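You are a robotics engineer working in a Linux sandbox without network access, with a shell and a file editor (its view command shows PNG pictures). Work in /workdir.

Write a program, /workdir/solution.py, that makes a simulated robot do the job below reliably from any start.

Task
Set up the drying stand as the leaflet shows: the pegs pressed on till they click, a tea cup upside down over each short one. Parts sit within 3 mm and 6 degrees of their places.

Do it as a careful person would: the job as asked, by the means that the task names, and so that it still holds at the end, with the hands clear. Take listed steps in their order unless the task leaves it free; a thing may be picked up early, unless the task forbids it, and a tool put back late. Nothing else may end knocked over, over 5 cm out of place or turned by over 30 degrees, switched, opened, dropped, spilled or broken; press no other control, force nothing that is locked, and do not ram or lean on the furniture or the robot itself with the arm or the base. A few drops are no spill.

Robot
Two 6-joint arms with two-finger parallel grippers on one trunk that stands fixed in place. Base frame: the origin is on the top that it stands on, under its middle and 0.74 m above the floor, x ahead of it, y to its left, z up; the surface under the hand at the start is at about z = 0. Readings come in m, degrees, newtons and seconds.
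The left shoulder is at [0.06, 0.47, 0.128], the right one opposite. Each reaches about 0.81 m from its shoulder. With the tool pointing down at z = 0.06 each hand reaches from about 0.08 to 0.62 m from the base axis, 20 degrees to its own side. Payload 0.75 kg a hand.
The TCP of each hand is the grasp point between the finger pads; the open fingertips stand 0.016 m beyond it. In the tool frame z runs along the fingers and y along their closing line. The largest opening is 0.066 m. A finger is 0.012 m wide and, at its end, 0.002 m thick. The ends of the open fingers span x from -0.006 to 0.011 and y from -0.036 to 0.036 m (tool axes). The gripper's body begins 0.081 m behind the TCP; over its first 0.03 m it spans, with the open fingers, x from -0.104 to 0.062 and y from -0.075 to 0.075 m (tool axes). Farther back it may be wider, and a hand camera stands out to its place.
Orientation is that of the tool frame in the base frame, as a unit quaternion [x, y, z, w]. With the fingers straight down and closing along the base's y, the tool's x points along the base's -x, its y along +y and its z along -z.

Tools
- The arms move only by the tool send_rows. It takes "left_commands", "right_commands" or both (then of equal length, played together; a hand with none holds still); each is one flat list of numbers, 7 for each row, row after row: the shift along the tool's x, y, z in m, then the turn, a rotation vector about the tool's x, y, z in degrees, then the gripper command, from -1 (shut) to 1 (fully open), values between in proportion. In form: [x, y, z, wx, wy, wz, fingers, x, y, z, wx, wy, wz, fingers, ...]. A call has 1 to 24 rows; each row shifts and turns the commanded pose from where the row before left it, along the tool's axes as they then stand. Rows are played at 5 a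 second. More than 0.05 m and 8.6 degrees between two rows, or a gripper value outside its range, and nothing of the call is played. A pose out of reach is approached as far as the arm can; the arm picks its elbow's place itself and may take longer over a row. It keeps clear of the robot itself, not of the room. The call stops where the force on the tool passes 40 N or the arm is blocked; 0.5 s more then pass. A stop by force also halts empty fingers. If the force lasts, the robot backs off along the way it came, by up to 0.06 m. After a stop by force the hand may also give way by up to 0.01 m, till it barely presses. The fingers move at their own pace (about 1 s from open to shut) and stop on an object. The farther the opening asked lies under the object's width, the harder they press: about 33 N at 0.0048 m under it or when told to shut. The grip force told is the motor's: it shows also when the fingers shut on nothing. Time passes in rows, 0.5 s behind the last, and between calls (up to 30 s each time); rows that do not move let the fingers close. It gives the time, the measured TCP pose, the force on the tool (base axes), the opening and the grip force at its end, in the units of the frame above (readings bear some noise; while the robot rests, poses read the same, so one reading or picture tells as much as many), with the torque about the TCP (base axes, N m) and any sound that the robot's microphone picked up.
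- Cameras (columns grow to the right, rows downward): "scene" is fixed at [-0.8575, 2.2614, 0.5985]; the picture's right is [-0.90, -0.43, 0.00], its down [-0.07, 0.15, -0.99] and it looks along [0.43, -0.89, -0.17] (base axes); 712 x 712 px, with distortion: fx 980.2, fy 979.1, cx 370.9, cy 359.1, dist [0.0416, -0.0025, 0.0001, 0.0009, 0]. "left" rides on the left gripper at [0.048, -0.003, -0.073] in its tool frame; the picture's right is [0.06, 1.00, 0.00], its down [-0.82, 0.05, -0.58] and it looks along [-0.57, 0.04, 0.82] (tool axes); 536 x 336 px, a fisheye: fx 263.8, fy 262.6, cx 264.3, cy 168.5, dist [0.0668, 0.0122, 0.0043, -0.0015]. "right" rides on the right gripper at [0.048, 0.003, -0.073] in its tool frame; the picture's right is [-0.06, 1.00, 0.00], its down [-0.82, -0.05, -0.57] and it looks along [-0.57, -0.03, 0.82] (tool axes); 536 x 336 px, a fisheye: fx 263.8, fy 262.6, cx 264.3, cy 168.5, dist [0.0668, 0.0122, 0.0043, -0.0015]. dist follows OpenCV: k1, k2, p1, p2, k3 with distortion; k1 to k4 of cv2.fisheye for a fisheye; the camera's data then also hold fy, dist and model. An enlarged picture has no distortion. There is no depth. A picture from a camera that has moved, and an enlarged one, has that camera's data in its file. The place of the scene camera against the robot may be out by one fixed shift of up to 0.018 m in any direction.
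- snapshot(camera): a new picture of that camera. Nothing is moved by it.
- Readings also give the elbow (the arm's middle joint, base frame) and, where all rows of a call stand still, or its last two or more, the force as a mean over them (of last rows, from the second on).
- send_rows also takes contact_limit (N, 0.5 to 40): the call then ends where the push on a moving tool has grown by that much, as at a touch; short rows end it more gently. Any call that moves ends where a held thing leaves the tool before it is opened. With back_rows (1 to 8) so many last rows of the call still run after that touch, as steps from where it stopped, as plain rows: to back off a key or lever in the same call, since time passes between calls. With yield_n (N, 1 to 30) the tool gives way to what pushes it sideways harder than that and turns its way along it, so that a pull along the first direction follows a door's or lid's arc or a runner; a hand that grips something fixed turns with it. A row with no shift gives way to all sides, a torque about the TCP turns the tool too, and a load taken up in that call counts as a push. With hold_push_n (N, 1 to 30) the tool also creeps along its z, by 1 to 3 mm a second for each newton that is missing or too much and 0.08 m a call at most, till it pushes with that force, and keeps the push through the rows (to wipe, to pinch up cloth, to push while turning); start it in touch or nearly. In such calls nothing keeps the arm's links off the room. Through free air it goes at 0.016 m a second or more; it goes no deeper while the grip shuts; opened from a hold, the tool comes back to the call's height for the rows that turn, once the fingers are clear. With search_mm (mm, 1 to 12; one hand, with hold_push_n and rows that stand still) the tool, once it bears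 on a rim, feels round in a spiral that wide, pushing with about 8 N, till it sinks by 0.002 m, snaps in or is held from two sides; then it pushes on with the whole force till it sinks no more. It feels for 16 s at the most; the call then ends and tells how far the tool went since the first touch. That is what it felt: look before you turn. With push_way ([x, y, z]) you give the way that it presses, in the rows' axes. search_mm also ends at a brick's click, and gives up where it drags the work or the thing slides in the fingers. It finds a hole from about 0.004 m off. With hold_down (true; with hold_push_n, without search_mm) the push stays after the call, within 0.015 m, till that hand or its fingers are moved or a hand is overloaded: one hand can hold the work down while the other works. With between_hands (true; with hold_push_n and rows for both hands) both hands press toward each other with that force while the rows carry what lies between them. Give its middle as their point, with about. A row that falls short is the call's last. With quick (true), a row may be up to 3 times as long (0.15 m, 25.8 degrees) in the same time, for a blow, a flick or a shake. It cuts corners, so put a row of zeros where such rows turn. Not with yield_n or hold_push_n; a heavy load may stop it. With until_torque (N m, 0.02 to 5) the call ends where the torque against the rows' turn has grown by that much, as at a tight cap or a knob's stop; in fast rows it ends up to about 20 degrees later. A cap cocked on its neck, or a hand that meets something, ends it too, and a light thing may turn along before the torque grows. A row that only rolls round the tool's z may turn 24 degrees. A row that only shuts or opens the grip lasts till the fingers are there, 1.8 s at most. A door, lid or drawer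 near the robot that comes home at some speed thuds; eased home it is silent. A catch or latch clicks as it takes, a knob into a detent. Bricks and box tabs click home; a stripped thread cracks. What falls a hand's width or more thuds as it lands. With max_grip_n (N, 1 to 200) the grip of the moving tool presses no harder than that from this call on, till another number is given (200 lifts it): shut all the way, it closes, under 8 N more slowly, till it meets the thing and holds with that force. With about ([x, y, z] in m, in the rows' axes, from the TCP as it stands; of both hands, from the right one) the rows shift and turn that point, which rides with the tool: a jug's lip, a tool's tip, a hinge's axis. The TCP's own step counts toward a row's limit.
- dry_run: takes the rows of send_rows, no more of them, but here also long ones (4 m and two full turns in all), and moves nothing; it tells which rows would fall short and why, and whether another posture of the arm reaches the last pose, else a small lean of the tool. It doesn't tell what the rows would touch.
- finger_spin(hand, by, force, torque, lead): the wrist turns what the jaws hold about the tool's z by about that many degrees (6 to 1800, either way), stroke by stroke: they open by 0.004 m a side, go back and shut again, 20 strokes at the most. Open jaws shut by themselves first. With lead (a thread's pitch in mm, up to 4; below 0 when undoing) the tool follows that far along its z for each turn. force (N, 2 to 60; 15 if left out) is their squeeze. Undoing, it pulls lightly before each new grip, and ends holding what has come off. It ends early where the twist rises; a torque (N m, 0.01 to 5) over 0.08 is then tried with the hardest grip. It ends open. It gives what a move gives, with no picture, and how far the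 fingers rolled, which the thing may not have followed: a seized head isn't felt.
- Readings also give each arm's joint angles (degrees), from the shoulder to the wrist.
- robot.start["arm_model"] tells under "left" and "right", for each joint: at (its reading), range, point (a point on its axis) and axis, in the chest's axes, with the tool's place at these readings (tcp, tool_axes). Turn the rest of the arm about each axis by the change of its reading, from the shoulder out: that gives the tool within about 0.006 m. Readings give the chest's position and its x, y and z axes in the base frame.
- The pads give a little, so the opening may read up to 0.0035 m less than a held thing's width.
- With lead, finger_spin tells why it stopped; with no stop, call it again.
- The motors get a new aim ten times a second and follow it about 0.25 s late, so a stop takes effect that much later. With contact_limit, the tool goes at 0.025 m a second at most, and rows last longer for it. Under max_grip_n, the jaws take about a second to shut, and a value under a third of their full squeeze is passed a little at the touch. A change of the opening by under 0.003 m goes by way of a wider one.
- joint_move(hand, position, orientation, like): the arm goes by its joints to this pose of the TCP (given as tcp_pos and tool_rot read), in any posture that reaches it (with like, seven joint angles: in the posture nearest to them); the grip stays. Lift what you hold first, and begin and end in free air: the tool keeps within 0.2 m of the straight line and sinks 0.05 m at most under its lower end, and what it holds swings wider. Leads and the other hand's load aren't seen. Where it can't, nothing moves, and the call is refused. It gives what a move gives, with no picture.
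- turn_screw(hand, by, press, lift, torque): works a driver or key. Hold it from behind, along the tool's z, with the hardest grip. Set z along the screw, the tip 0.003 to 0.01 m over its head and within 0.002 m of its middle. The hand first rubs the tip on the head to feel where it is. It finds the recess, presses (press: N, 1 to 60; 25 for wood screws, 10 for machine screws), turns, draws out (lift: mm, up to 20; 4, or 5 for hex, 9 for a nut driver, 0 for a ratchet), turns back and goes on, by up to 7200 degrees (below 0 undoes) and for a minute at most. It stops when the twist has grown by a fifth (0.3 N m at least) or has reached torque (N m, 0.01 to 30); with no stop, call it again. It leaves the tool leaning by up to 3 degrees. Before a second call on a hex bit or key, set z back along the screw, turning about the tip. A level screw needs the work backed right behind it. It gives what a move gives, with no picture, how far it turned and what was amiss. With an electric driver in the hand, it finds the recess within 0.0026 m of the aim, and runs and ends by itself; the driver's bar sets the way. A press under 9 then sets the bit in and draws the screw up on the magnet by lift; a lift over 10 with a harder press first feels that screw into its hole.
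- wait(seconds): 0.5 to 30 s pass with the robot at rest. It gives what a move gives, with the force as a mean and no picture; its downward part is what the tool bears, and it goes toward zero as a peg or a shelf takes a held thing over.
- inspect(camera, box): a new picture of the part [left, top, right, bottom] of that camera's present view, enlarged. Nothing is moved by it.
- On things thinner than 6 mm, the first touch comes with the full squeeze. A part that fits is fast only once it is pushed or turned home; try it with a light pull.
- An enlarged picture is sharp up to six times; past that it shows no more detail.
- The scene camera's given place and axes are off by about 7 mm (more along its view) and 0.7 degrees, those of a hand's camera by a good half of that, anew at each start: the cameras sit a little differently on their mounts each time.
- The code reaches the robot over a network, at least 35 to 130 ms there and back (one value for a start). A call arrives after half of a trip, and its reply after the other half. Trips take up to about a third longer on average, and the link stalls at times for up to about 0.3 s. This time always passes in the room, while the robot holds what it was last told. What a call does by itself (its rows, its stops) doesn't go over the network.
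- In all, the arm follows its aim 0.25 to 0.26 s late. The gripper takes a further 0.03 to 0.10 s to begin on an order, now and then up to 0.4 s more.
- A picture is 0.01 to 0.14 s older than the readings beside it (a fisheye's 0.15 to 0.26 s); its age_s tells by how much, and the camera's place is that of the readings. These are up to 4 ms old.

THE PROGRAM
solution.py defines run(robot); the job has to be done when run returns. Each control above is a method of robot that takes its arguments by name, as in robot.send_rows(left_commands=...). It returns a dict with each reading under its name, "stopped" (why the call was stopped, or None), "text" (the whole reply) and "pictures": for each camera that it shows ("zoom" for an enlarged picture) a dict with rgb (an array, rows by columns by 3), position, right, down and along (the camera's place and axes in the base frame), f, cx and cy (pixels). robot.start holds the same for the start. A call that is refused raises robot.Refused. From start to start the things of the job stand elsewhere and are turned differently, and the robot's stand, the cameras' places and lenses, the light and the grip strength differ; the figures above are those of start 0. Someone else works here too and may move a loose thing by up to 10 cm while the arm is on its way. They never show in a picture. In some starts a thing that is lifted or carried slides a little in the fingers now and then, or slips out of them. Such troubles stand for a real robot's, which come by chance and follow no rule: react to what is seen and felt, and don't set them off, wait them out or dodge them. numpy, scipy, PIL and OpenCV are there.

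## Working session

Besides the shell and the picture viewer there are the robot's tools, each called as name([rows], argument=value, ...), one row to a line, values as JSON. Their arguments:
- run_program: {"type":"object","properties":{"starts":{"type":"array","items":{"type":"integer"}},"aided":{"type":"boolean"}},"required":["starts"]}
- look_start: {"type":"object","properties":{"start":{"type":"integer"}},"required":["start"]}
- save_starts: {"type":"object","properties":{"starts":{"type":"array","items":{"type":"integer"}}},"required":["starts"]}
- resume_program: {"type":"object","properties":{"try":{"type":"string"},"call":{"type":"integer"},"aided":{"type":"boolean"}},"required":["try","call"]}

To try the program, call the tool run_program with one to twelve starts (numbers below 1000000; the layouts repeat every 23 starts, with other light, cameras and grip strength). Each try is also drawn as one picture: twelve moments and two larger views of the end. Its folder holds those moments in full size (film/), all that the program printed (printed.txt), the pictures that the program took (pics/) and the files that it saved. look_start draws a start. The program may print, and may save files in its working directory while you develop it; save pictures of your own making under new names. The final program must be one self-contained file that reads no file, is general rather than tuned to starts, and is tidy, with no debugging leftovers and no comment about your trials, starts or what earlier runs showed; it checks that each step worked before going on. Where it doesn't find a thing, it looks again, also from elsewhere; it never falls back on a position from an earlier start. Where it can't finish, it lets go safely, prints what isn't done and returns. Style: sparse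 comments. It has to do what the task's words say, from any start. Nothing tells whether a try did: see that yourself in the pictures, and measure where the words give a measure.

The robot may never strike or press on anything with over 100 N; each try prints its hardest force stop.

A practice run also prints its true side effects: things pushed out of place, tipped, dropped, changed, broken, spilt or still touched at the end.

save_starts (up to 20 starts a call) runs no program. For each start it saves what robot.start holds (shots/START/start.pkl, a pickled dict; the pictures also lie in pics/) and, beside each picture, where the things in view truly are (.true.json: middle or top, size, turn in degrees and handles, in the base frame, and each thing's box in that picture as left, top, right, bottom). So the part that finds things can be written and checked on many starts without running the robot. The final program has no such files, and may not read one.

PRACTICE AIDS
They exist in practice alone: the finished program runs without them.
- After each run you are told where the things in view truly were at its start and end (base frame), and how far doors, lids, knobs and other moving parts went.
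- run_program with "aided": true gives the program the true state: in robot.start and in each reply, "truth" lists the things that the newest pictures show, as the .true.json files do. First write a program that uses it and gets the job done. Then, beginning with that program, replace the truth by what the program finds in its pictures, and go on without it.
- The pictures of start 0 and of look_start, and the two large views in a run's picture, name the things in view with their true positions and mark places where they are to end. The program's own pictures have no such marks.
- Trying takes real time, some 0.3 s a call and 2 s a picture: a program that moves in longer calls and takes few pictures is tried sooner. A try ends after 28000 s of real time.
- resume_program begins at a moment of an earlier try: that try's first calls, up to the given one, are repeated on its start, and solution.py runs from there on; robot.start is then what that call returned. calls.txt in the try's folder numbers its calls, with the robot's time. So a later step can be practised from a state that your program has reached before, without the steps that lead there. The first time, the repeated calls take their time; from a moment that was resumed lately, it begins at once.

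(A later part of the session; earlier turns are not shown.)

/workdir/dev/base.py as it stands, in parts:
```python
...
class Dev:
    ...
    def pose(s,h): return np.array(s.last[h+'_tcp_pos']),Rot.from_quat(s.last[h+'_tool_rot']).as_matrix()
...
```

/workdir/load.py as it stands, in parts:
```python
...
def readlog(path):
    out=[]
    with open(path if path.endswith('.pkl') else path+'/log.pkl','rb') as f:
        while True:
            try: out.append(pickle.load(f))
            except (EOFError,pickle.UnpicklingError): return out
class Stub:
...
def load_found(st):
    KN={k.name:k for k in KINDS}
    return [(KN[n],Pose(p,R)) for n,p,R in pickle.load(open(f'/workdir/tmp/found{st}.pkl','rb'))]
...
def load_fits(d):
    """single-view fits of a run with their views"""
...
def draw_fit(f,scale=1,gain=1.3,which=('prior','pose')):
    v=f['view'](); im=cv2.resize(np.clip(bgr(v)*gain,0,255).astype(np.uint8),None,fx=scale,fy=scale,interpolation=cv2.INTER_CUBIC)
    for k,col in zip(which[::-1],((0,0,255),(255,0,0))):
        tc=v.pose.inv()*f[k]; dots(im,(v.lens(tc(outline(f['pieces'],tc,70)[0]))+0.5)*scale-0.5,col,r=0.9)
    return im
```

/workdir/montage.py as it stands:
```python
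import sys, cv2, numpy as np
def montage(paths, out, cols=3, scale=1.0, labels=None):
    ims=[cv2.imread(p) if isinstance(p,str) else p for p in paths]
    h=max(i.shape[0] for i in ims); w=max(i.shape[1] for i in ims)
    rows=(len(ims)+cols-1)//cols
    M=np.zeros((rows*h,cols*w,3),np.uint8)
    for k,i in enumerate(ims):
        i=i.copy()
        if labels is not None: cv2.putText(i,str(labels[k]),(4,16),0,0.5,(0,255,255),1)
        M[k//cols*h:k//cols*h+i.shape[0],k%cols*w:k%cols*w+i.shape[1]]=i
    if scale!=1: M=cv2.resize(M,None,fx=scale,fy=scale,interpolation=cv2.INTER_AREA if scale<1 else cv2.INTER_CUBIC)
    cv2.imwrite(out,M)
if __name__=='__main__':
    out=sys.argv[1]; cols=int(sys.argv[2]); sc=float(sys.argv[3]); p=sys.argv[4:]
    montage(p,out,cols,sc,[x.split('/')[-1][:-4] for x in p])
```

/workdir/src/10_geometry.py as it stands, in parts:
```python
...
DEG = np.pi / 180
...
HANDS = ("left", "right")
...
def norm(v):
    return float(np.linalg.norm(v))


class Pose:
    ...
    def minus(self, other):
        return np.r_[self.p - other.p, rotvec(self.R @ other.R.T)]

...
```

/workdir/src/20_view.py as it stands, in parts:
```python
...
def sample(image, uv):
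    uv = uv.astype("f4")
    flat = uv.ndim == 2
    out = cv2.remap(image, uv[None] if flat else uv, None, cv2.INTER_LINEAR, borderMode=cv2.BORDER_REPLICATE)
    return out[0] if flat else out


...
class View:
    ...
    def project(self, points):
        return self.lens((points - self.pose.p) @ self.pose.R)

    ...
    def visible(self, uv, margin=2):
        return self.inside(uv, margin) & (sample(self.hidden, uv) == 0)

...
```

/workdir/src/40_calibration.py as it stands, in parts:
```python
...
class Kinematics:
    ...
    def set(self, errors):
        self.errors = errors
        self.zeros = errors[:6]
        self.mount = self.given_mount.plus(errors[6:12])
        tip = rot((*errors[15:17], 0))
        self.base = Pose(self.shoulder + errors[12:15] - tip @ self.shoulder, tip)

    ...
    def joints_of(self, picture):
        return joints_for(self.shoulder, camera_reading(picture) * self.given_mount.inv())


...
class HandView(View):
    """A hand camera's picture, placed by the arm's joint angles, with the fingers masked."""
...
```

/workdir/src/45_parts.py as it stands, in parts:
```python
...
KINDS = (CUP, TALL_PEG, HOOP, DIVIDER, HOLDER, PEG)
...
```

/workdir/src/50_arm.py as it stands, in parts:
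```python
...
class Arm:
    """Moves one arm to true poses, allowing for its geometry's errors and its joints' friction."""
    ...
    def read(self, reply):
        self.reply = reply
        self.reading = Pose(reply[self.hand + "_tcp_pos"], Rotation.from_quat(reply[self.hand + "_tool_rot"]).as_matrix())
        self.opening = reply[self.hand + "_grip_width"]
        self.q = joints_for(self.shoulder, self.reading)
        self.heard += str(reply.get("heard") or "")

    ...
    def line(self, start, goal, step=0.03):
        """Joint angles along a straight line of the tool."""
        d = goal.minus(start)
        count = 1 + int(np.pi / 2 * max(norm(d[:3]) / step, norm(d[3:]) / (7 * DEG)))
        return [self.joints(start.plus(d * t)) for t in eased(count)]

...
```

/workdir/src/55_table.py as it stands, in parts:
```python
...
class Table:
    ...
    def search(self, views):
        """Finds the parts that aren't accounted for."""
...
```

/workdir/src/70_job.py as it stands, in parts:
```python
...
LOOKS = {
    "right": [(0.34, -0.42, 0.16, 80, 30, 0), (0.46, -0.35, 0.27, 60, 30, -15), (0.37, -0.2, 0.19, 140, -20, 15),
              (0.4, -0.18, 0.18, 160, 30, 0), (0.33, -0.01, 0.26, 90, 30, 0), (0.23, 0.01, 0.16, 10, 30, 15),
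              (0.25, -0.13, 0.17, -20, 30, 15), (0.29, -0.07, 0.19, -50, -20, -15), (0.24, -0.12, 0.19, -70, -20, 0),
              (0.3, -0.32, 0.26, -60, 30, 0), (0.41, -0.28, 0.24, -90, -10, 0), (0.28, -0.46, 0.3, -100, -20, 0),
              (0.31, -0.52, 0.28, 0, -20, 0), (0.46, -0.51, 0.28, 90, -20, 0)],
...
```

View /workdir/tmp/a.png

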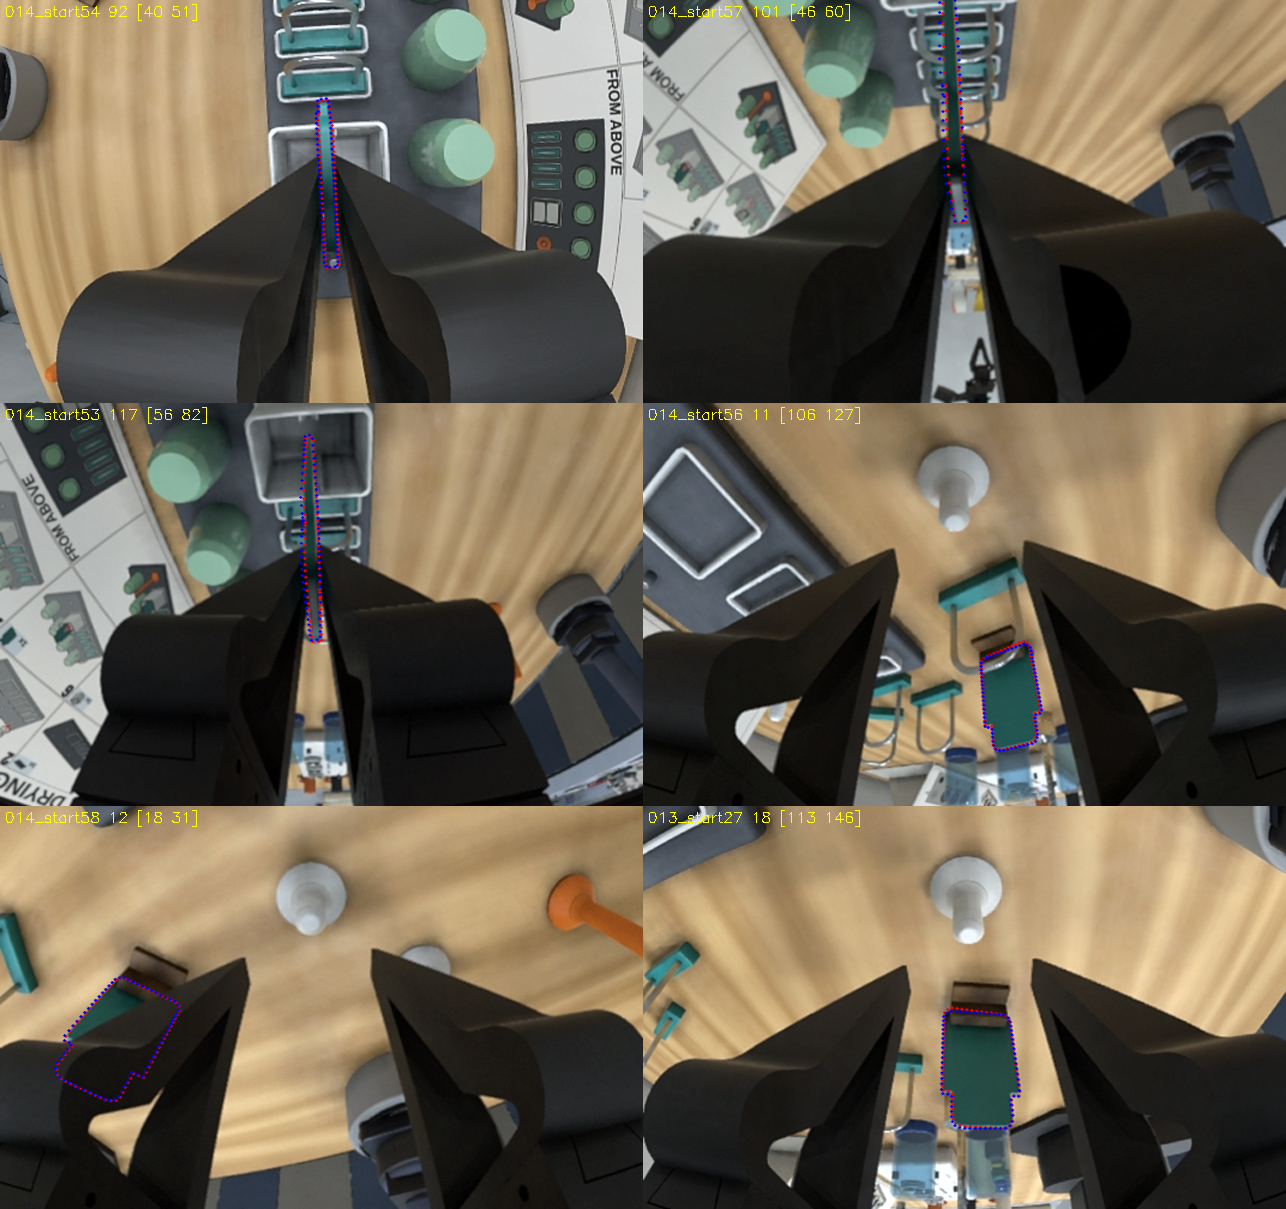

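```bash
cd /workdir; for s in 46 47 53 55 56 58 60 61 62 63; do echo "=== $s"; grep -E "^[A-Z]|GIVE UP|HEARD" runs/014_start$s/trace.txt | cut -c1-140; done; echo; tail -42 runs/014_start47/trace.txt | grep -v "slab\|travel" | cut -c1-150
```

```text
=== 46
MISSED short peg [-0.9  1.3 11.6  0.2 -0.3  0.2] 
 GIVE UP 343.3 [ 0.483 -0.491  0.108] 0.0657 time_s: 343.3 left_tcp_pos: [0.2975, 0.4502, 0.3131] left_tool_rot: [-0.002, 1.0, -0.001, 0.009
Looking again: the cup is no longer where it was
 GIVE UP 598.1 [ 0.332 -0.091  0.106] 0.0491 time_s: 598.1 left_tcp_pos: [0.3339, -0.085, 0.1024] left_tool_rot: [0.697, -0.678, 0.173, 0.15
Looking again: the hoop sits badly in the hand
 GIVE UP 820.8 [ 0.323 -0.027  0.132] 0.0039 time_s: 820.8 left_tcp_pos: [0.3256, -0.0194, 0.1297] left_tool_rot: [0.971, 0.02, 0.238, -0.02
Looking again: the hoop has shifted in the hand
The drying stand is set up.
=== 47
MISSED short peg [ 2.  -1.  11.4 -0.5 -0.3 -0.2] 
 GIVE UP 416.1 [ 0.434 -0.079  0.099] 0.0 time_s: 416.1 left_tcp_pos: [0.3026, 0.4461, 0.3138] left_tool_rot: [0.034, 0.999, 0.006, 0.028] l
Looking again: the right arm was stopped: stopped in row 3 (right hand): the held thing left the tool; the commanded pose is now the measure
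MISSED hoop [ 0.1 -1.1  4.5 -0.5 -0.2 -0.2] 
 GIVE UP 892.8 [0.208 0.14  0.13 ] 0.0256 time_s: 892.8 left_tcp_pos: [0.3045, 0.446, 0.3123] left_tool_rot: [0.033, 0.999, 0.01, 0.021] lef
Looking again: the divider is no longer where it was
Not in place: 1 x cup
=== 53
The drying stand is set up.
=== 55
 GIVE UP 282.9 [ 0.367 -0.308  0.108] 0.0661 time_s: 282.9 left_tcp_pos: [0.3011, 0.4541, 0.3148] left_tool_rot: [0.024, 0.999, 0.032, 0.016
Looking again: the cup is no longer where it was
MISSED hoop [ 1.4 -0.5  5.4 -0.5  0.1  0.7] 
MISSED hoop [ 1.3 -1.1  4.9 -0.5 -0.2 -0. ] 
The drying stand is set up.
=== 56
MISSED short peg [ 1.6  1.2 11.6  0.3 -0.5 -0.1] 
 GIVE UP 411.9 [ 0.415 -0.333  0.078] 0.0 time_s: 411.9 left_tcp_pos: [0.2954, 0.4474, 0.3124] left_tool_rot: [0.002, 1.0, -0.028, -0.002] l
Looking again: the right arm was stopped: stopped in row 3 (right hand): the held thing left the tool; the commanded pose is now the measure
The drying stand is set up.
=== 58
 GIVE UP 407.4 [0.496 0.191 0.115] 0.0658 time_s: 407.4 left_tcp_pos: [0.4935, 0.1967, 0.1183] left_tool_rot: [-0.679, 0.722, -0.087, -0.1] 
Looking again: the hoop is no longer where it was
The drying stand is set up.
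=== 60
MISSED hoop [ 1.3  0.1  4.8  0.3 -0.5  0.2] 
 GIVE UP 538.2 [ 0.078 -0.218  0.127] 0.0661 time_s: 538.2 left_tcp_pos: [0.2997, 0.4521, 0.3112] left_tool_rot: [-0.007, 1.0, 0.024, 0.005]
Looking again: the spoon holder is no longer where it was
Looking again: a spoon holder has not been found
Looking again: a spoon holder has not been found
Not in place: 1 x spoon holder, 1 x divider
=== 61
MISSED short peg [ 0.7 -0.7 12.1 -0.5 -0.2  0. ] 
MISSED short peg [ 0.5 -0.7 12.2 -0.5 -0.2 -0. ] 
MISSED short peg [ 0.2 -0.5 12.2 -0.4  0.   0.2] 
MISSED hoop [-0.4 -1.6  5.1 -0.3  0.  -0.1] 
The drying stand is set up.
=== 62
 GIVE UP 273.6 [ 0.204 -0.221  0.104] 0.0404 time_s: 273.6 left_tcp_pos: [0.2968, 0.4501, 0.3111] left_tool_rot: [-0.008, 1.0, 0.021, 0.006]
Looking again: the short peg is no longer where it was
MISSED short peg [-1.1 -0.2 11.8 -0.2 -0.3  0.7] 
MISSED tall peg [ 1.4  1.9 11.8  0.7 -0.7  0. ] 
MISSED tall peg [-1.5  0.7 11.6  0.   0.3 -0.1] 
The drying stand is set up.
=== 63
MISSED short peg [ 2.  -2.9 13.7 -0.9 -0.8  0.3] 
MISSED hoop [ 0.1 -1.5  5.3 -0.2 -0.1 -0.2] 
 GIVE UP 632.9 [ 0.056 -0.248  0.129] 0.066 time_s: 632.9 left_tcp_pos: [0.2912, 0.4445, 0.3117] left_tool_rot: [-0.032, 0.999, -0.017, -0.0
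Looking again: the spoon holder is no longer where it was
Looking again: a spoon holder has not been found
Looking again: a spoon holder has not been found
Not in place: 1 x spoon holder, 1 x divider

 entered [-1.4  0.7  0.7  0.1  0.9 -0.3] 
 fingers 0.025 -> 0.0251
 refit divider 0 1 [-0.4  2.   0.  -0.   0.1  0.1] 0.69 140
 PLAN tall peg right cost 0.0 lean 0 turn 0 [ 0.088 -0.326 -0.   ] tilt 0 -> 0 [ 0.351 -0.241  0.02 ] 1060.7
 refit tall peg None 1 [-0.7 -0.4 -0.   0.  -0.  25.9] 0.88 145
   align [-0.2  1.4  0.7 -0.2 -0.   0.1] -9.8 N 
 fingers 0.000 -> 0.0171
 inhand [-0.6  0.4  0.2  0.7 -0.3  0. ] [(67/97 74/104 65/103 74/105 63/95 76/105 60/97 63/126)] 0.0171
   align [ 0.7  1.5  8.6  0.6 -0.6 -0. ] -1.6 N 
   align [ 1.3  1.   7.6  0.7 -0.7 -0. ] -1.7 N 
   lower [ 1.3  1.  22.6  0.7 -0.7 -0. ] -1.7 N 
   lower [-0.  -0.2 13.4 -0.1  0.2  0. ] 4.0 N 
   lower [-0.1 -0.3  9.6 -0.3  0.2  0.1] 6.1 N 
   lower [-0.4 -0.5  4.1 -0.3  0.5  0.1] 7.9 N snap
 entered [-0.4 -0.5  0.1 -0.3  0.5  0.1] snap
 fingers 0.039 -> 0.0390
 refit cup 2 5 [ 0.5 -0.  -0.3  0.1 -0.2 -4.1] 0.74 518
 refit cup 1 3 [ 0.2 -0.7 -0.3  0.  -0.   5. ] 0.77 236
 refit cup 0 5 [-0.1  0.   0.   0.   0.1  1.3] 0.91 405
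 refit hoop 0 7 [ 0.1 -0.5 -0.2 -0.1 -0.3  0.7] 0.56 627
 refit hoop 1 7 [ 0.2  0.2 -0.3  0.1 -0.3  1. ] 0.57 646
 refit hoop 3 7 [ 0.2 -0.5 -0.3  0.1 -0.2 -1. ] 0.59 555
 refit hoop 2 6 [ 0.  -0.1 -0.2  0.1  0.  -0.1] 0.63 518
 refit divider 0 7 [ 0.3 -1.   0.4 -0.1 -0.2 -0. ] 0.54 832
 refit spoon holder 0 7 [ 0.2  0.7  0.3  0.   0.  -0.5] 0.46 741
Not in place: 1 x cup
```

```bash
cd /workdir; grep -n -B22 -A3 "GIVE UP" runs/014_start47/trace.txt | cut -c1-170 | grep -v "slab" | head -120; cat runs/014_start47/printed.txt | tail -30 | cut -c1-300
```

```text
203-   align [-0.5  1.9  6.8  0.4 -0.3  0.1] -1.3 N 
204-   align [-0.4  1.4  5.3  0.3 -0.3  0.1] -2.4 N 
205-   align [ 1.4 -0.7  5.1  0.3 -0.3 -0.1] -2.2 N 
206-   align [ 1.1 -0.3  4.9  0.3 -0.3  0.1] -2.4 N 
207-   align [ 0.6  0.1  4.8  0.3 -0.3  0.1] -2.3 N 
208-   align [ 0.7  1.7  3.3  0.6 -0.5 -0.2] -2.7 N 
209-   align [-0.3  0.7  2.8  0.3 -0.3 -0.2] -2.3 N 
210-   lower [-0.3  0.7  2.5  0.3 -0.3 -0.2] -2.3 N 
211-   lower [-0.9 -0.4  1.4  0.1 -0.1 -0.2] -0.9 N 
212-   lower [-1.  -0.6  1.1  0.1 -0.1 -0.2] 0.6 N 
213-   lower [-1.4 -0.9 -0.3 -0.   0.1 -0.3] 0.2 N 
214- entered [-1.4 -0.9  0.  -0.   0.1 -0.3] 
215- fingers 0.066 -> 0.0656
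216- refit cup 1 1 [-2.  -0.2 -0.1  0.1 -0.2 -2.7] 0.87 140
219- PLAN cup right cost 0.1 lean 12 turn 0 [ 0.435 -0.079  0.02 ] tilt 0 -> 1 [ 0.437 -0.078  0.02 ] 404.3
220-  travel right [-0.1  0.1  0.1  0.1 -0.1 -0. ] 410.4
221- refit cup None 1 [-0.6  0.2 -0.   0.  -0.   2.5] 0.97 140
222- refit hoop None 1 [0. 0. 0. 0. 0. 0.] 0.00 0
223-   align [-1.  -0.4  0.8  0.1 -0.1 -0.1] 1.5 N 
224- fingers 0.000 -> 0.0460
225: GIVE UP 416.1 [ 0.434 -0.079  0.099] 0.0 time_s: 416.1 left_tcp_pos: [0.3026, 0.4461, 0.3138] left_tool_rot: [0.034, 0.999, 0.006, 0.028] left_contact_force: [0.1, 1
226- fingers 0.066 -> 0.0661
227-Looking again: the right arm was stopped: stopped in row 3 (right hand): the held thing left the tool; the commanded pose is now the measured one
228-  travel right [-0.8 -0.2 -0.8 -0.1  0.3 -0.1] 425.4
--
565- fingers 0.000 -> 0.0551
566-  travel right [-0.1  2.2 -1.6 -0.1  0.2  0.2] 871.5
567- inhand [-0.   0.3  0.6  0.2 -0.2  0.1] [(99/111)] 0.0551
570-   align [ 1.3  2.3  6.7  0.8 -0.8 -0.1] -2.2 N 
571-   align [ 1.5  0.9  5.6  0.6 -0.7 -0.1] -2.6 N 
572-   align [ 0.8 -0.   4.7  0.5 -0.5  0.3] -3.2 N 
573-   align [-0.2  0.2  4.6  0.4 -0.5 -0.1] -3.0 N 
574-   align [-0.3  0.2  4.5  0.4 -0.5 -0.1] -3.0 N 
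575-   align [ 1.   0.6  4.3  0.6 -0.6 -0. ] -3.2 N 
576-   lower [ 1.   0.6 11.   0.6 -0.6 -0. ] -3.2 N 
577-   lower [ 0.5  0.9  6.7  0.4 -0.3 -0. ] 3.7 N 
578-   lower [-0.7 -0.1  0.1 -0.3  0.3 -0. ] -0.4 N 
579- entered [-0.7 -0.1  0.4 -0.3  0.3 -0. ] 
580- fingers 0.066 -> 0.0658
581- refit spoon holder 0 1 [-0.1 -0.6  0.   0.  -0.   0. ] 0.77 140
584- PLAN divider right cost 5.6 lean 45 turn 0 [0.248 0.169 0.006] tilt 0 -> 0 [ 0.349 -0.165  0.023] 883.9
585-  travel right [-1.2  0.6 -5.1 -0.4  0.   0.2] 892.8
586- refit divider None 1 [-4.7 -3.  -0.  -0.  -0.  -0.7] 1.00 115
587: GIVE UP 892.8 [0.208 0.14  0.13 ] 0.0256 time_s: 892.8 left_tcp_pos: [0.3045, 0.446, 0.3123] left_tool_rot: [0.033, 0.999, 0.01, 0.021] left_contact_force: [2.8, -0.
588- fingers 0.025 -> 0.0256
589-Looking again: the divider is no longer where it was
590-  travel right [-0.5  0.8  0.   0.  -0.  -0.2] 903.4
MISSED short peg [ 2.  -1.  11.4 -0.5 -0.3 -0.2] 
Looking again: the right arm was stopped: stopped in row 3 (right hand): the held thing left the tool; the commanded pose is now the measured one
MISSED hoop [ 0.1 -1.1  4.5 -0.5 -0.2 -0.2] 
Looking again: the divider is no longer where it was
Not in place: 1 x cup
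real 1900 s, cpu 108 s, 208 MB
```

```bash
cd /workdir; grep -E "PLAN cup|refit cup|SURVEY|slab error.*True" runs/014_start47/trace.txt | cut -c1-220 | head -70; sed -n '/PLAN divider/,$p' runs/014_start47/trace.txt | sed -n 1,3p;  grep -E "refit divider" runs/014_start47/trace.txt; grep -E "SURVEY" runs/014_start47/trace.txt | grep -o "('divid[^)]*)"
```

```text
 SURVEY [('cup', None, 0.455, -0.432), ('cup', None, 0.497, -0.353), ('cup', None, 0.339, -0.364), ('cup', None, 0.287, -0.476), ('tall ', None, 0.088, -0.325), ('hoop', None, 0.403, 0.255), ('hoop', None, 0.429, 0.079),
  slab error [-0.3  0.5] True
  slab error [-0.2  0.2] True
  slab error [-0.4  0.4] True
  slab error [0.3 0.1] True
  slab error [-0.1 -0.8] True
 PLAN cup right cost 0.9 lean -15 turn 0 [ 0.339 -0.364  0.   ] tilt 0 -> 0 [0.435 0.    0.02 ] 271.7
 refit cup None 1 [-0.3  0.1  0.  -0.  -0.  -4.2] 1.00 140
 refit cup None 1 [-0.9 -0.2  0.  -0.   0.   1.8] 1.00 30
 refit cup None 1 [-0.6  0.   0.  -0.   0.  -4.2] 0.96 140
 refit cup None 1 [-0.4  0.2 -0.   0.  -0.  -1.7] 1.00 11
  slab error [ 0.  -0.2] True
 refit cup 0 1 [-0.3 -0.2  0.3 -0.1  0.  -1.3] 1.00 140
  slab error [-0.3 -0.1] True
 PLAN cup right cost 0.1 lean 12 turn 0 [ 0.497 -0.353  0.   ] tilt 0 -> 1 [ 0.437 -0.078  0.02 ] 312.0
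 refit cup None 1 [-0.3  0.3 -0.   0.  -0.  -7.2] 0.91 140
 refit cup None 1 [ -0.1   0.4  -0.   -0.    0.  -10.2] 0.98 53
  slab error [-0.5  0.3] True
 refit cup 1 1 [ 1.  -0.8 -0.1  0.  -0.3 -5.9] 0.80 140
  slab error [-0.4  0.4] True
 PLAN cup right cost 0.1 lean 12 turn 0 [ 0.438 -0.079  0.02 ] tilt 0 -> 1 [ 0.437 -0.078  0.02 ] 349.1
 refit cup None 1 [-0.2  0.2 -0.  -0.  -0.  18.4] 0.97 140
  slab error [-0.4  0.6] True
 refit cup 1 1 [-2.3  2.8 -0.2  0.1 -0.3 -2.9] 0.79 140
  slab error [-0.5  0.7] True
 PLAN cup right cost 0.1 lean 12 turn 0 [ 0.435 -0.076  0.02 ] tilt 0 -> 1 [ 0.437 -0.078  0.02 ] 373.7
 refit cup None 1 [-0.5  0.  -0.   0.  -0.   5.2] 0.95 140
  slab error [-0.8  0.5] True
 refit cup 1 1 [-2.  -0.2 -0.1  0.1 -0.2 -2.7] 0.87 140
  slab error [-0.1  0.6] True
 PLAN cup right cost 0.1 lean 12 turn 0 [ 0.435 -0.079  0.02 ] tilt 0 -> 1 [ 0.437 -0.078  0.02 ] 404.3
 refit cup None 1 [-0.6  0.2 -0.   0.  -0.   2.5] 0.97 140
  slab error [-0.2 -0.4] True
  slab error [0.2 0.1] True
  slab error [ 0.1 -0.4] True
  slab error [-0.3  0.3] True
  slab error [ 0.1 -0.3] True
  slab error [ 0.3 -0.6] True
  slab error [-0.1 -0.2] True
  slab error [0.2 0.4] True
  slab error [-0.2  0.3] True
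  slab error [-0.4  0.3] True
  slab error [ 0.  -0.3] True
  slab error [ 0.4 -0.1] True
 refit cup None 6 [-0.1 -0.2 -0.1  0.   0.  -8.1] 0.94 776
 refit cup None 7 [ 0.6 -1.5 -0.1  0.  -0.   0.2] 0.92 792
 refit cup 0 7 [ 0.1 -0.1 -0.6  0.  -0.   0.3] 0.88 787
 refit cup None 4 [  0.2   0.4  -0.    0.   -0.  -33.3] 0.91 560
 SURVEY [('cup', None, 0.455, -0.432), ('cup', None, 0.435, -0.08), ('cup', 0, 0.435, 0.0), ('cup', None, 0.287, -0.476), ('tall ', None, 0.088, -0.326), ('hoop', None, 0.403, 0.255), ('hoop', None, 0.429, 0.078), ('hoop
 PLAN cup right cost 0.1 lean 12 turn 0 [ 0.435 -0.08   0.02 ] tilt 0 -> 1 [ 0.437 -0.078  0.02 ] 486.7
 refit cup None 1 [-0.1 -0.4 -0.   0.  -0.  14.9] 0.94 140
  slab error [-0.4  0.8] True
 refit cup 1 1 [-2.2  1.9 -0.1  0.1 -0.2  0.1] 0.86 140
  slab error [-0.3  0.5] True
 PLAN cup right cost 0.1 lean 12 turn 0 [ 0.435 -0.076  0.02 ] tilt 0 -> 1 [ 0.437 -0.078  0.02 ] 560.8
 refit cup None 1 [-0.5  0.2 -0.  -0.  -0.   6.5] 0.95 140
  slab error [-0.4  0.4] True
 refit cup 1 1 [-2.2 -1.7 -0.   0.  -0.2 -4.9] 0.85 140
  slab error [-0.6  0.3] True
 PLAN cup right cost 0.1 lean 12 turn 0 [ 0.435 -0.08   0.02 ] tilt 0 -> 1 [ 0.437 -0.078  0.02 ] 584.8
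 refit cup None 1 [-0.7  0.2 -0.   0.  -0.  10.4] 0.91 140
  slab error [-0.2  0.6] True
 refit cup 1 1 [-1.   1.1 -0.2  0.1 -0.3 -9.7] 0.81 140
  slab error [-0.6  0.5] True
 PLAN cup right cost 0.0 lean 0 turn 0 [ 0.455 -0.432 -0.   ] tilt 0 -> 2 [ 0.439 -0.156  0.02 ] 607.7
 refit cup None 1 [ -0.3   0.   -0.    0.   -0.  -24.5] 0.89 140
 refit cup None 1 [ 0.  -0.9 -0.   0.   0.  -3.6] 0.99 103
  slab error [-0.  0.] True
 refit cup 2 1 [ 0.1 -0.1 -0.1  0.2  0.2 -7.1] 0.91 140
  slab error [0.  0.1] True
 PLAN divider right cost 5.6 lean 45 turn 0 [0.248 0.169 0.006] tilt 0 -> 0 [ 0.349 -0.165  0.023] 883.9
  travel right [-1.2  0.6 -5.1 -0.4  0.   0.2] 892.8
 refit divider None 1 [-4.7 -3.  -0.  -0.  -0.  -0.7] 1.00 115
 refit divider None 1 [-1.  -2.7  0.   0.   0.   1.3] 0.75 144
 refit divider None 7 [ 0.   0.1 -0.1  0.   0.   0.2] 0.78 959
 refit divider None 1 [ 0.2  0.5 -0.   0.  -0.  -0.1] 0.70 10
 refit divider None 1 [-0.3 -0.4 -0.   0.  -0.  -0.1] 0.73 91
 refit divider None 1 [-4.7 -3.  -0.  -0.  -0.  -0.7] 1.00 115
 refit divider None 7 [-0.1 -0.  -0.1  0.   0.   0.1] 0.78 957
 refit divider None 1 [-1.7 -1.  -0.  -0.  -0.  -0.6] 1.00 119
 refit divider 0 1 [-0.4  2.   0.  -0.   0.1  0.1] 0.69 140
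 refit divider 0 7 [ 0.3 -1.   0.4 -0.1 -0.2 -0. ] 0.54 832
('divid', None, 0.248, 0.169)
('divid', None, 0.248, 0.169)
('divid', None, 0.248, 0.169)
```

```bash
cd /workdir; cat > t40.py <<'E'
import glob,re,numpy as np,sys
np.set_printoptions(precision=1,suppress=True,linewidth=170)
rows=[]
for d in sorted(sum([glob.glob('runs/%s_start*'%r) for r in sys.argv[1:]],[])):
    L=open(d+'/trace.txt').read().split('\n'); kind=None
    v=lambda l:np.array(re.search(r'\[(.*?)\]',l).group(1).split(),float)
    for i,l in enumerate(L):
        if l.startswith(' PLAN'): kind=l.split()[1]; hand='left' if ' left ' in l else 'right'
        if l.startswith(' entered') and kind=='cup':
            e=v(l); j=i
            while j<len(L) and not L[j].startswith(' refit cup'): j+=1
            if j>=len(L): continue
            r=v(L[j]); k=j
            while not L[k].startswith('  slab error'): k+=1
            s=v(L[k]); k=i
            while not L[k].startswith('  slab error'): k-=1
            s0=v(L[k])
            rows.append((d,*e[:2],*(r[:2]-s),*(r[:2]-s0)))
A=np.array([r[1:] for r in rows]); print(len(A))
print('mean',A.mean(0),'std',A.std(0)); n=np.hypot(A[:,2],A[:,3]); print('final pct',np.percentile(n,[50,75,90,100]))
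D=A[:,2:4]-A[:,:2]; print('after minus entered',D.mean(0),D.std(0),np.percentile(np.hypot(*D.T),[50,75,90,100]))
for r in rows:
    if np.hypot(*r[3:5])>1.7: print(r[0],np.array(r[1:]))
E
python t40.py 013 014; grep -E "PLAN cup|refit cup [0-9]" runs/014_start47/trace.txt | tail -16 | cut -c1-150;  grep -B14 -A3 "refit cup 1 1 \[-2.2  1.9" runs/014_start47/trace.txt
```

```text
 PLAN cup right cost 0.1 lean 12 turn 0 [ 0.435 -0.08   0.02 ] tilt 0 -> 1 [ 0.437 -0.078  0.02 ] 584.8
 refit cup 1 1 [-1.   1.1 -0.2  0.1 -0.3 -9.7] 0.81 140
 PLAN cup right cost 0.0 lean 0 turn 0 [ 0.455 -0.432 -0.   ] tilt 0 -> 2 [ 0.439 -0.156  0.02 ] 607.7
 refit cup 2 1 [ 0.1 -0.1 -0.1  0.2  0.2 -7.1] 0.91 140
 PLAN cup right cost 0.0 lean 0 turn 0 [ 0.287 -0.476 -0.   ] tilt 0 -> 3 [ 0.441 -0.234  0.02 ] 631.8
 refit cup 3 1 [-1.5 -1.8 -0.1  0.1  0.2  0.5] 0.96 140
 PLAN cup right cost 0.0 lean 0 turn 0 [ 0.44  -0.235  0.02 ] tilt 0 -> 3 [ 0.441 -0.234  0.02 ] 657.5
 refit cup 3 1 [-2.2 -1.7 -0.1  0.1  0.2  3.3] 0.94 140
 PLAN cup right cost 0.0 lean 0 turn 0 [ 0.439 -0.235  0.02 ] tilt 0 -> 3 [ 0.441 -0.234  0.02 ] 683.4
 refit cup 3 1 [ 0.7 -2.1 -0.1  0.1  0.2  3.6] 0.99 140
 refit cup 2 7 [ 0.6 -0.  -0.3  0.2 -0.1 -0.6] 0.75 683
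 refit cup 1 7 [-0.4  0.3 -0.2 -0.1  0.  -0.3] 0.81 651
 refit cup 0 7 [-0.  -0.1 -0.1 -0.  -0.   3.3] 0.86 692
 refit cup 2 5 [ 0.5 -0.  -0.3  0.1 -0.2 -4.1] 0.74 518
 refit cup 1 3 [ 0.2 -0.7 -0.3  0.  -0.   5. ] 0.77 236
 refit cup 0 5 [-0.1  0.   0.   0.   0.1  1.3] 0.91 405
  travel right [-0.2  0.2 -3.6 -0.5  0.2 -0.1] 544.0
 refit cup None 1 [-0.1 -0.4 -0.   0.  -0.  14.9] 0.94 140
   align [ 0.2 -0.1 -0.7 -0.1 -0.1 -0.1] -0.5 N 
 fingers 0.000 -> 0.0463
  travel right [-0.6  0.9 -1.2 -0.2  0.1  0.3] 551.4
 inhand [-0.6  0.3  0.2  0.  -0.   0. ] [(71/104 73/105 75/105 74/106 76/106 75/106 51/112 74/106)] 0.0463
 slab marks 88 of 60 [ 0.5 -1.  -0.   0.1  0.1 -0.1]
  slab error [-0.4  0.8] True
   align [ 1.9  0.3  7.6  0.4 -0.6  0.2] -0.7 N 
   align [ 0.5  0.8  6.3  0.5 -0.4 -0.3] -0.6 N 
   lower [ 0.5  0.8  6.   0.5 -0.4 -0.3] -0.6 N 
   lower [-1.3  0.7  0.6  0.1  0.2 -0.1] -0.4 N 
 entered [-1.3  0.7  0.9  0.1  0.2 -0.1] 
 fingers 0.066 -> 0.0659
 refit cup 1 1 [-2.2  1.9 -0.1  0.1 -0.2  0.1] 0.86 140
 slab marks 100 of 62 [ 0.6 -0.6  0.   0.   0.1  0. ]
  slab error [-0.3  0.5] True
 PLAN cup right cost 0.1 lean 12 turn 0 [ 0.435 -0.076  0.02 ] tilt 0 -> 1 [ 0.437 -0.078  0.02 ] 560.8Traceback (most recent call last):
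  File "/workdir/t40.py", line 14, in <module>
    while not L[k].startswith('  slab error'): k+=1
              ~^^^
IndexError: list index out of range
```

```bash
cd /workdir; python t40.py 014
```

```text
61
mean [-0.2  0.1 -0.1  0.2 -0.2  0.2] std [0.9 0.7 1.1 0.9 1.1 0.8]
final pct [1.2 1.7 2.4 2.8]
after minus entered [0.1 0.1] [0.6 0.6] [0.8 0.9 1.3 1.7]
runs/014_start46 [-0.3  0.3 -2.  -0.1 -2.  -0.1]
runs/014_start47 [ 1.3 -0.6  1.4 -1.2  1.5 -1.1]
runs/014_start47 [-1.7  1.9 -1.8  2.1 -1.9  2.2]
runs/014_start47 [-1.4 -0.9 -1.9 -0.8 -1.2 -0.7]
runs/014_start47 [-1.3  0.7 -1.9  1.4 -1.8  1.1]
runs/014_start47 [-1.7 -1.9 -1.6 -2.  -1.8 -2.1]
runs/014_start47 [-2.1  0.1 -1.5 -1.3 -1.3 -0.7]
runs/014_start47 [-2.2 -0.2 -2.1 -1.3 -2.2 -0.8]
runs/014_start47 [ 0.3 -0.9  1.  -1.6  0.7 -1.4]
runs/014_start53 [1.4 0.6 2.  1.4 1.9 1.2]
runs/014_start56 [ 0.9 -0.9  1.2 -1.5  1.  -1.4]
runs/014_start56 [1.2 0.4 1.6 0.8 2.  0.7]
runs/014_start57 [1.8 1.1 0.9 2.6 0.8 2.5]
runs/014_start57 [1.1 0.2 1.6 0.8 1.6 1.1]
runs/014_start58 [1.3 0.  1.7 0.4 1.7 0.1]
runs/014_start63 [-1.3  0.5 -2.1  1.3 -2.1  1.3]
```

```bash
cd /workdir; export OMP_NUM_THREADS=1 OPENBLAS_NUM_THREADS=1; grep -B14 -A9 "GIVE UP [58]" runs/014_start46/trace.txt | cut -c1-170; echo; grep -h inhand runs/014_start*/trace.txt | python -c "
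import sys,re,numpy as np
n=0
for l in sys.stdin:
    v=np.array(re.search(r'\[(.*?)\]',l).group(1).split(),float); n+=1
    if np.abs(v[:3]).max()>2 or np.abs(v[3:]).max()>2.5: print(l.rstrip())
print(n)"
```

```text
 fingers 0.027 -> 0.0269
 refit hoop 0 1 [-1.7  1.4  0.   0.  -0.  -0.1] 0.57 140
 slab marks 228 of 133 [-0.3 -0.1 -0.1  0.  -0.1 -0.1]
  slab error [0.1 0. ] True
 PLAN hoop left cost 1.2 lean -28 turn 90 [ 0.526  0.126 -0.   ] tilt 0 -> 1 [ 0.332 -0.097  0.02 ] 454.2
  travel right [ 0.7 -0.9  1.5  0.1  0.   0. ] 578.9
  travel left [-0.8  0.7 -0.5  0.1  0.3  0.1] 586.7
 refit hoop None 1 [-0.5  0.  -0.  -0.  -0.  -0.6] 0.81 140
 refit hoop None 1 [ 0.1 -0.   0.   0.   0.  -1. ] 1.00 17
   align [-1.9 -0.5  0.8 -0.1  0.2  0.3] 1.1 N 
   align [ 0.4 -0.3  0.6 -0.1 -0.3 -0.1] -0.7 N 
 fingers 0.000 -> 0.0491
  travel left [ 0.7  0.5 -2.3  0.1 -0.   0.1] 598.1
 inhand [-6.6  0.  -3.   0.2 13.  -0.8] [(46/110 48/108 41/116 43/108 52/122 57/110 54/133 0/126)] 0.0491
 GIVE UP 598.1 [ 0.332 -0.091  0.106] 0.0491 time_s: 598.1 left_tcp_pos: [0.3339, -0.085, 0.1024] left_tool_rot: [0.697, -0.678, 0.173, 0.157] left_contact_force: [0.3, -
  travel left [ 0.8  0.9 -1.2  0.  -0.1  0.1] 604.5
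   lower [-1.1 -0.7 11.2 -0.   0.1 -0.2] 0.3 N 
   lower [-2.8  0.2  0.9  0.3  0.7 -0.1] 3.4 N 
   lower [-1.8 -1.8  0.6 -0.2  0.5 -0. ] 4.6 N 
 fingers 0.066 -> 0.0660
Looking again: the hoop sits badly in the hand
  travel left [-0.   1.1  1.2  0.  -0.   0.1] 619.1
  travel right [ 0.9 -1.1 -1.9  0.   0.5 -0.2] 624.5
  travel right [ 0.5  2.2 -1.3  0.1  0.2  0.1] 628.6
--
   lower [ 1.  -0.9 13.1 -0.6 -0.3 -0.1] -20.2 N 
   lower [ 0.4 -2.2  6.6 -0.3 -0.4 -0.1] 1.8 N 
   lower [ 1.6 -0.5 -0.6  0.2 -0.3 -0. ] 2.0 N 
 entered [ 1.6 -0.5 -0.3  0.2 -0.3 -0. ] 
 fingers 0.066 -> 0.0661
 refit hoop 2 1 [-1.8  1.1  0.   0.   0.   0.5] 0.91 140
 slab marks 98 of 51 [ 0.2 -0.2  0.3  0.1 -0.  -0.1]
  slab error [-0.2 -0.2] True
 PLAN hoop left cost 6.4 lean -28 turn 0 [ 0.534  0.037 -0.   ] tilt 0 -> 3 [ 0.327 -0.025  0.02 ] 798.0
  travel left [ 0.2  1.9  1.3 -0.2 -0.1  0.2] 811.5
 refit hoop None 1 [ 0.1  0.1 -0.  -0.  -0.  -1. ] 0.82 140
   align [-0.4 -0.7  2.2  0.2 -0.2  0.1] -0.1 N 
 fingers 0.000 -> 0.0039
  travel left [ 2.  -1.4 -0.1 -0.2 -0.1 -0.1] 820.8
 GIVE UP 820.8 [ 0.323 -0.027  0.132] 0.0039 time_s: 820.8 left_tcp_pos: [0.3256, -0.0194, 0.1297] left_tool_rot: [0.971, 0.02, 0.238, -0.026] left_contact_force: [0.3, -
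  travel left [ 1.6  0.2 -0.6  0.   0.3  0.2] 826.9
   lower [-0.8  0.4 12.1 -0.   0.3  0.2] -2.0 N 
   lower [-2.   1.1  0.2  0.6  0.4  0.1] 0.9 N 
 fingers 0.027 -> 0.0266
Looking again: the hoop has shifted in the hand
  travel left [-0.   0.5 -1.1  0.2 -0.1  0.3] 844.0
  travel right [ 0.5 -1.4 -2.7  0.1  0.1  0.1] 849.4
  travel right [ 1.6  1.2  0.9  0.3 -0.1  0.1] 853.5
  travel right [-3.7 -1.1 -1.3 -0.1 -0.3 -0. ] 860.0

 inhand [-1.7  0.2  1.2 -1.   9.5 -1.2] [(43/74 50/79 54/81 50/79 31/62 72/88 34/65 74/90)] 0.0024
 inhand [-6.6  0.  -3.   0.2 13.  -0.8] [(46/110 48/108 41/116 43/108 52/122 57/110 54/133 0/126)] 0.0491
 inhand [-1.3  0.3  2.6 -1.7  0.4  6.1] [(79/113 107/113)] 0.0488
 inhand [-0.   0.2  0.4 -1.1 -0.1  4.3] [(102/112)] 0.0491
 inhand [ -3.3   0.6  17.1   0.  -20.8  -0.8] [(40/51 43/54 49/55 42/59 47/59 46/52 52/63 50/54)] 0.0017
 inhand [-0.1  0.2  5.5  0.1 -0.   0. ] [(65/104 87/109 85/108 88/110 71/101 86/110 65/100 73/105)] 0.0164
 inhand [ 2.1  0.3 -1.  -0.2 -0.8  0.2] [(104/132 102/130 102/130 105/128 117/131 102/129 117/132 117/131)] 0.0177
 inhand [-3.5  0.2  3.2  0.9 -8.   0.1] [(46/60 49/66 49/65 54/67 59/76 43/60 54/81 40/61)] 0.0021
 inhand [ 6.2 -0.4 10.3  0.3 -7.5  0.3] [(55/77 64/85 60/87 61/85 63/86 49/66 70/103 49/75)] 0.0021
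 inhand [ 4.3  0.9  0.5  1.5 -8.9 -0.8] [(79/108 82/114 85/115 87/111 95/111)] 0.0175
 inhand [-0.7  1.6 -1.3  0.8  5.1 -9.8] [(74/98 74/102 79/106 96/109)] 0.0174
214
```

```bash
cd /workdir; export OMP_NUM_THREADS=1 OPENBLAS_NUM_THREADS=1; cat > t41.py <<'E'
# in-hand measurements with large change or poor fit: draw the first and the best
exec(open('load.py').read())
ims=[];lab=[]
for d in sorted(glob.glob('runs/%s_start*'%sys.argv[1])):
    F,c=load_fits(d); groups={}
    for i,f in enumerate(F):
        if abs(np.vstack(f['pieces'])[:,2].min()+0.0)>0.02 and np.vstack(f['pieces'])[:,2].min()<0: groups.setdefault(f['pic'],[]).append(i)
    for pic,idx in groups.items():
        best=idx[0]
        for i in idx[1:]:
            if F[i]['tally'][0]>1.15*F[best]['tally'][0]+3: best=i
        f=F[best]; dd=f['pose'].minus(F[idx[0]]['prior'])
        if f['material']!='glossy teal' and (norm(dd[:3])>0.0028 or norm(dd[3:])>3*DEG or f['tally'][0]<0.45*f['tally'][1]):
            g=dict(f,prior=F[idx[0]]['prior']); im=draw_fit(g,1.6)[:400,200:660]
            ims.append(im); lab.append('%s %d %s %s'%(d[-7:],best,F[idx[0]]['tally'].astype(int),f['tally'].astype(int)))
montage(ims,'tmp/a.png',3,1,lab)
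E
python t41.py 014
```

```text
(no output)
```

View /workdir/tmp/a.png

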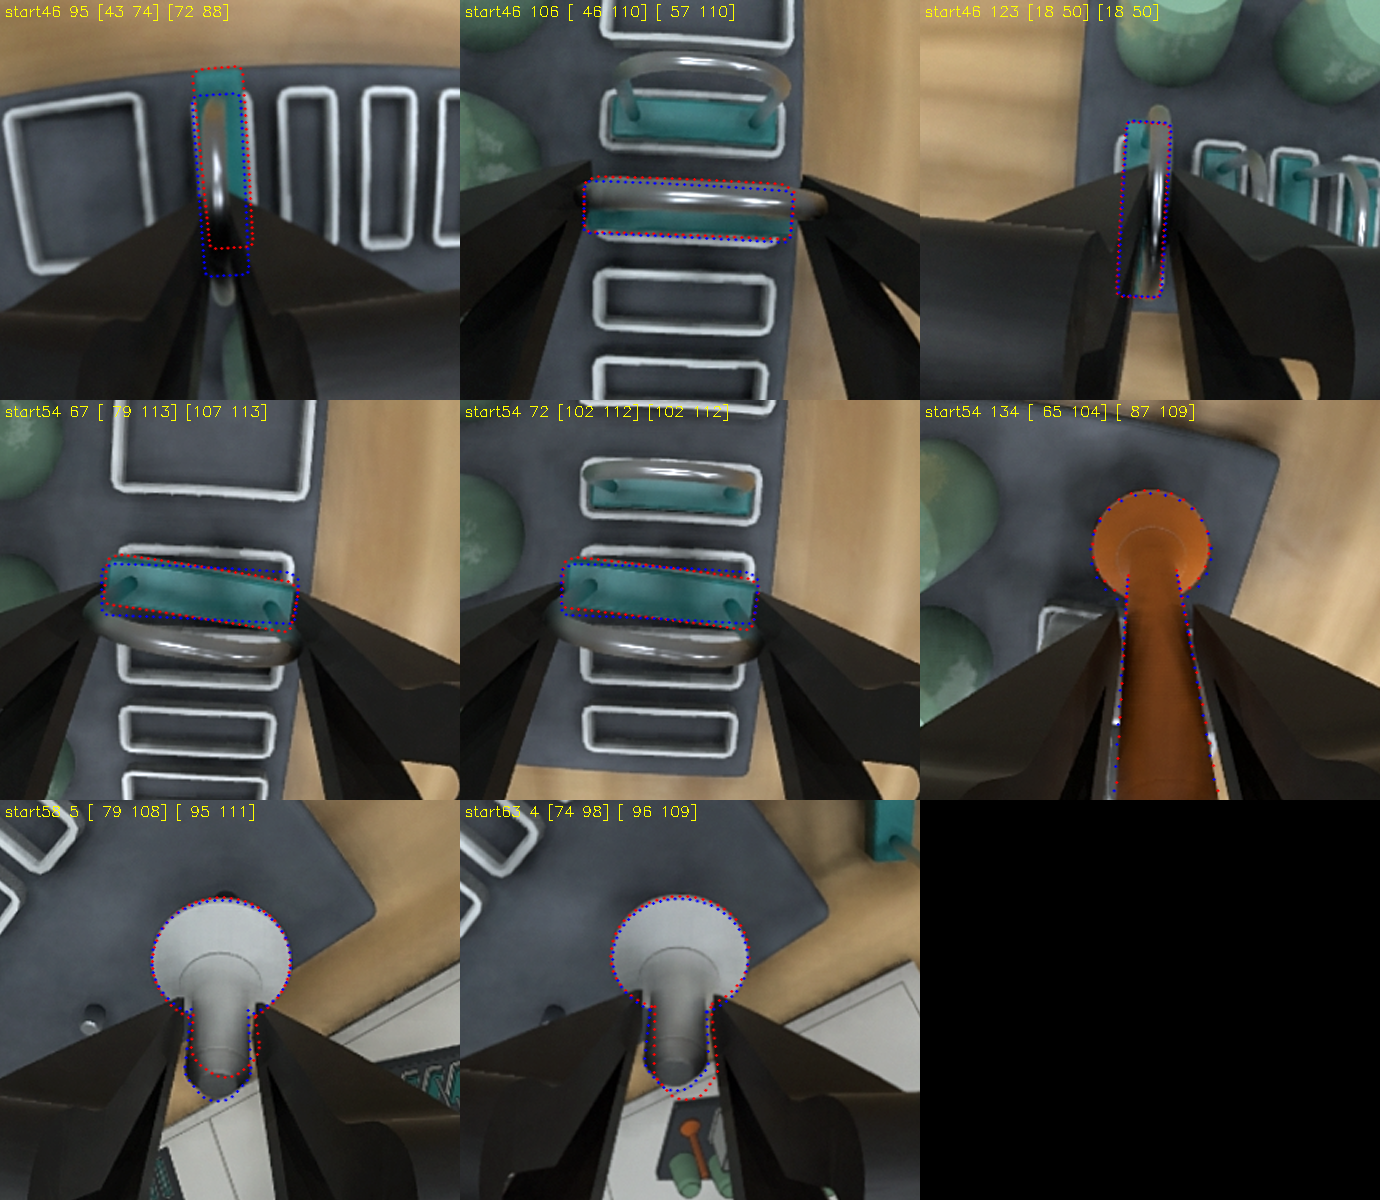

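```bash
cd /workdir; export OMP_NUM_THREADS=1 OPENBLAS_NUM_THREADS=1; cat > t42.py <<'E'
exec(open('load.py').read())
def survey_views(d,k=-1):
    L=readlog(d); arms={h:Arm(Stub(L[0][2]),h) for h in HANDS}; c=pickle.load(open(d+'/state.pkl','rb'))
    for h in HANDS: arms[h].kinematics.set(c[h])
    pics=[(kw['camera'],r['pictures'][kw['camera']],r) for n,kw,r in L if n=='snapshot']
    starts=[i for i in range(len(pics)-23) if all(p[0]=='right' for p in pics[i:i+14]) and all(p[0]=='left' for p in pics[i+14:i+24]) and norm(np.array(pics[i][2]['right_tcp_pos'])-LOOKS['right'][0][:3])<0.05]
    i=starts[k]
    return [HandView(p,c['gains'][h],h,arms[h].kinematics,arms[h].kinematics.joints_of(p),0.066) for h,p,r in pics[i:i+24]],c,arms
if __name__=='__main__' and len(sys.argv)>1:
    V,c,arms=survey_views(sys.argv[1])
    xs=np.arange(0.8,-0.3,-0.002); ys=np.arange(0.6,-0.85,-0.002)
    P=np.stack(np.broadcast_arrays(xs[:,None],ys[None],0.0),-1); S=[];W=[]
    for v in V:
        uv=v.project(P); w=v.visible(uv)&(np.linalg.norm(P-v.pose.p,axis=2)<0.6); im=sample(v.rgb,uv); im[~w]=np.nan; S.append(im); W.append(w)
    M=np.nan_to_num(np.nanmedian(S,0)); W=np.sum(W,0)
    im=np.clip(M[...,::-1]*1.3,0,255).astype(np.uint8).copy()
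    wi=cv2.applyColorMap(np.clip(W*30,0,255).astype(np.uint8),cv2.COLORMAP_JET)
    for st in range(23):
        for k,p in load_found(st):
            for I in (im,wi): cv2.circle(I,(int((0.6-p.p[1])/0.002),int((0.8-p.p[0])/0.002)),2,(255,0,255),-1)
    for x in (0,-0.1):
        for I in (im,wi): cv2.line(I,(0,int((0.8-x)/0.002)),(725,int((0.8-x)/0.002)),(255,255,255),1)
    cv2.imwrite('tmp/a.png',np.hstack([im,wi]))
    allp=np.array([p.p for st in range(23) for k,p in load_found(st)]); print(allp.min(0),allp.max(0))
    for k in KINDS:
        a=np.array([p.p for st in range(23) for kk,p in load_found(st) if kk.name==k.name]); print(k.name,a.min(0),a.max(0))
E
python t42.py runs/014_start60 2>/dev/null
```

```text
(no output)
```

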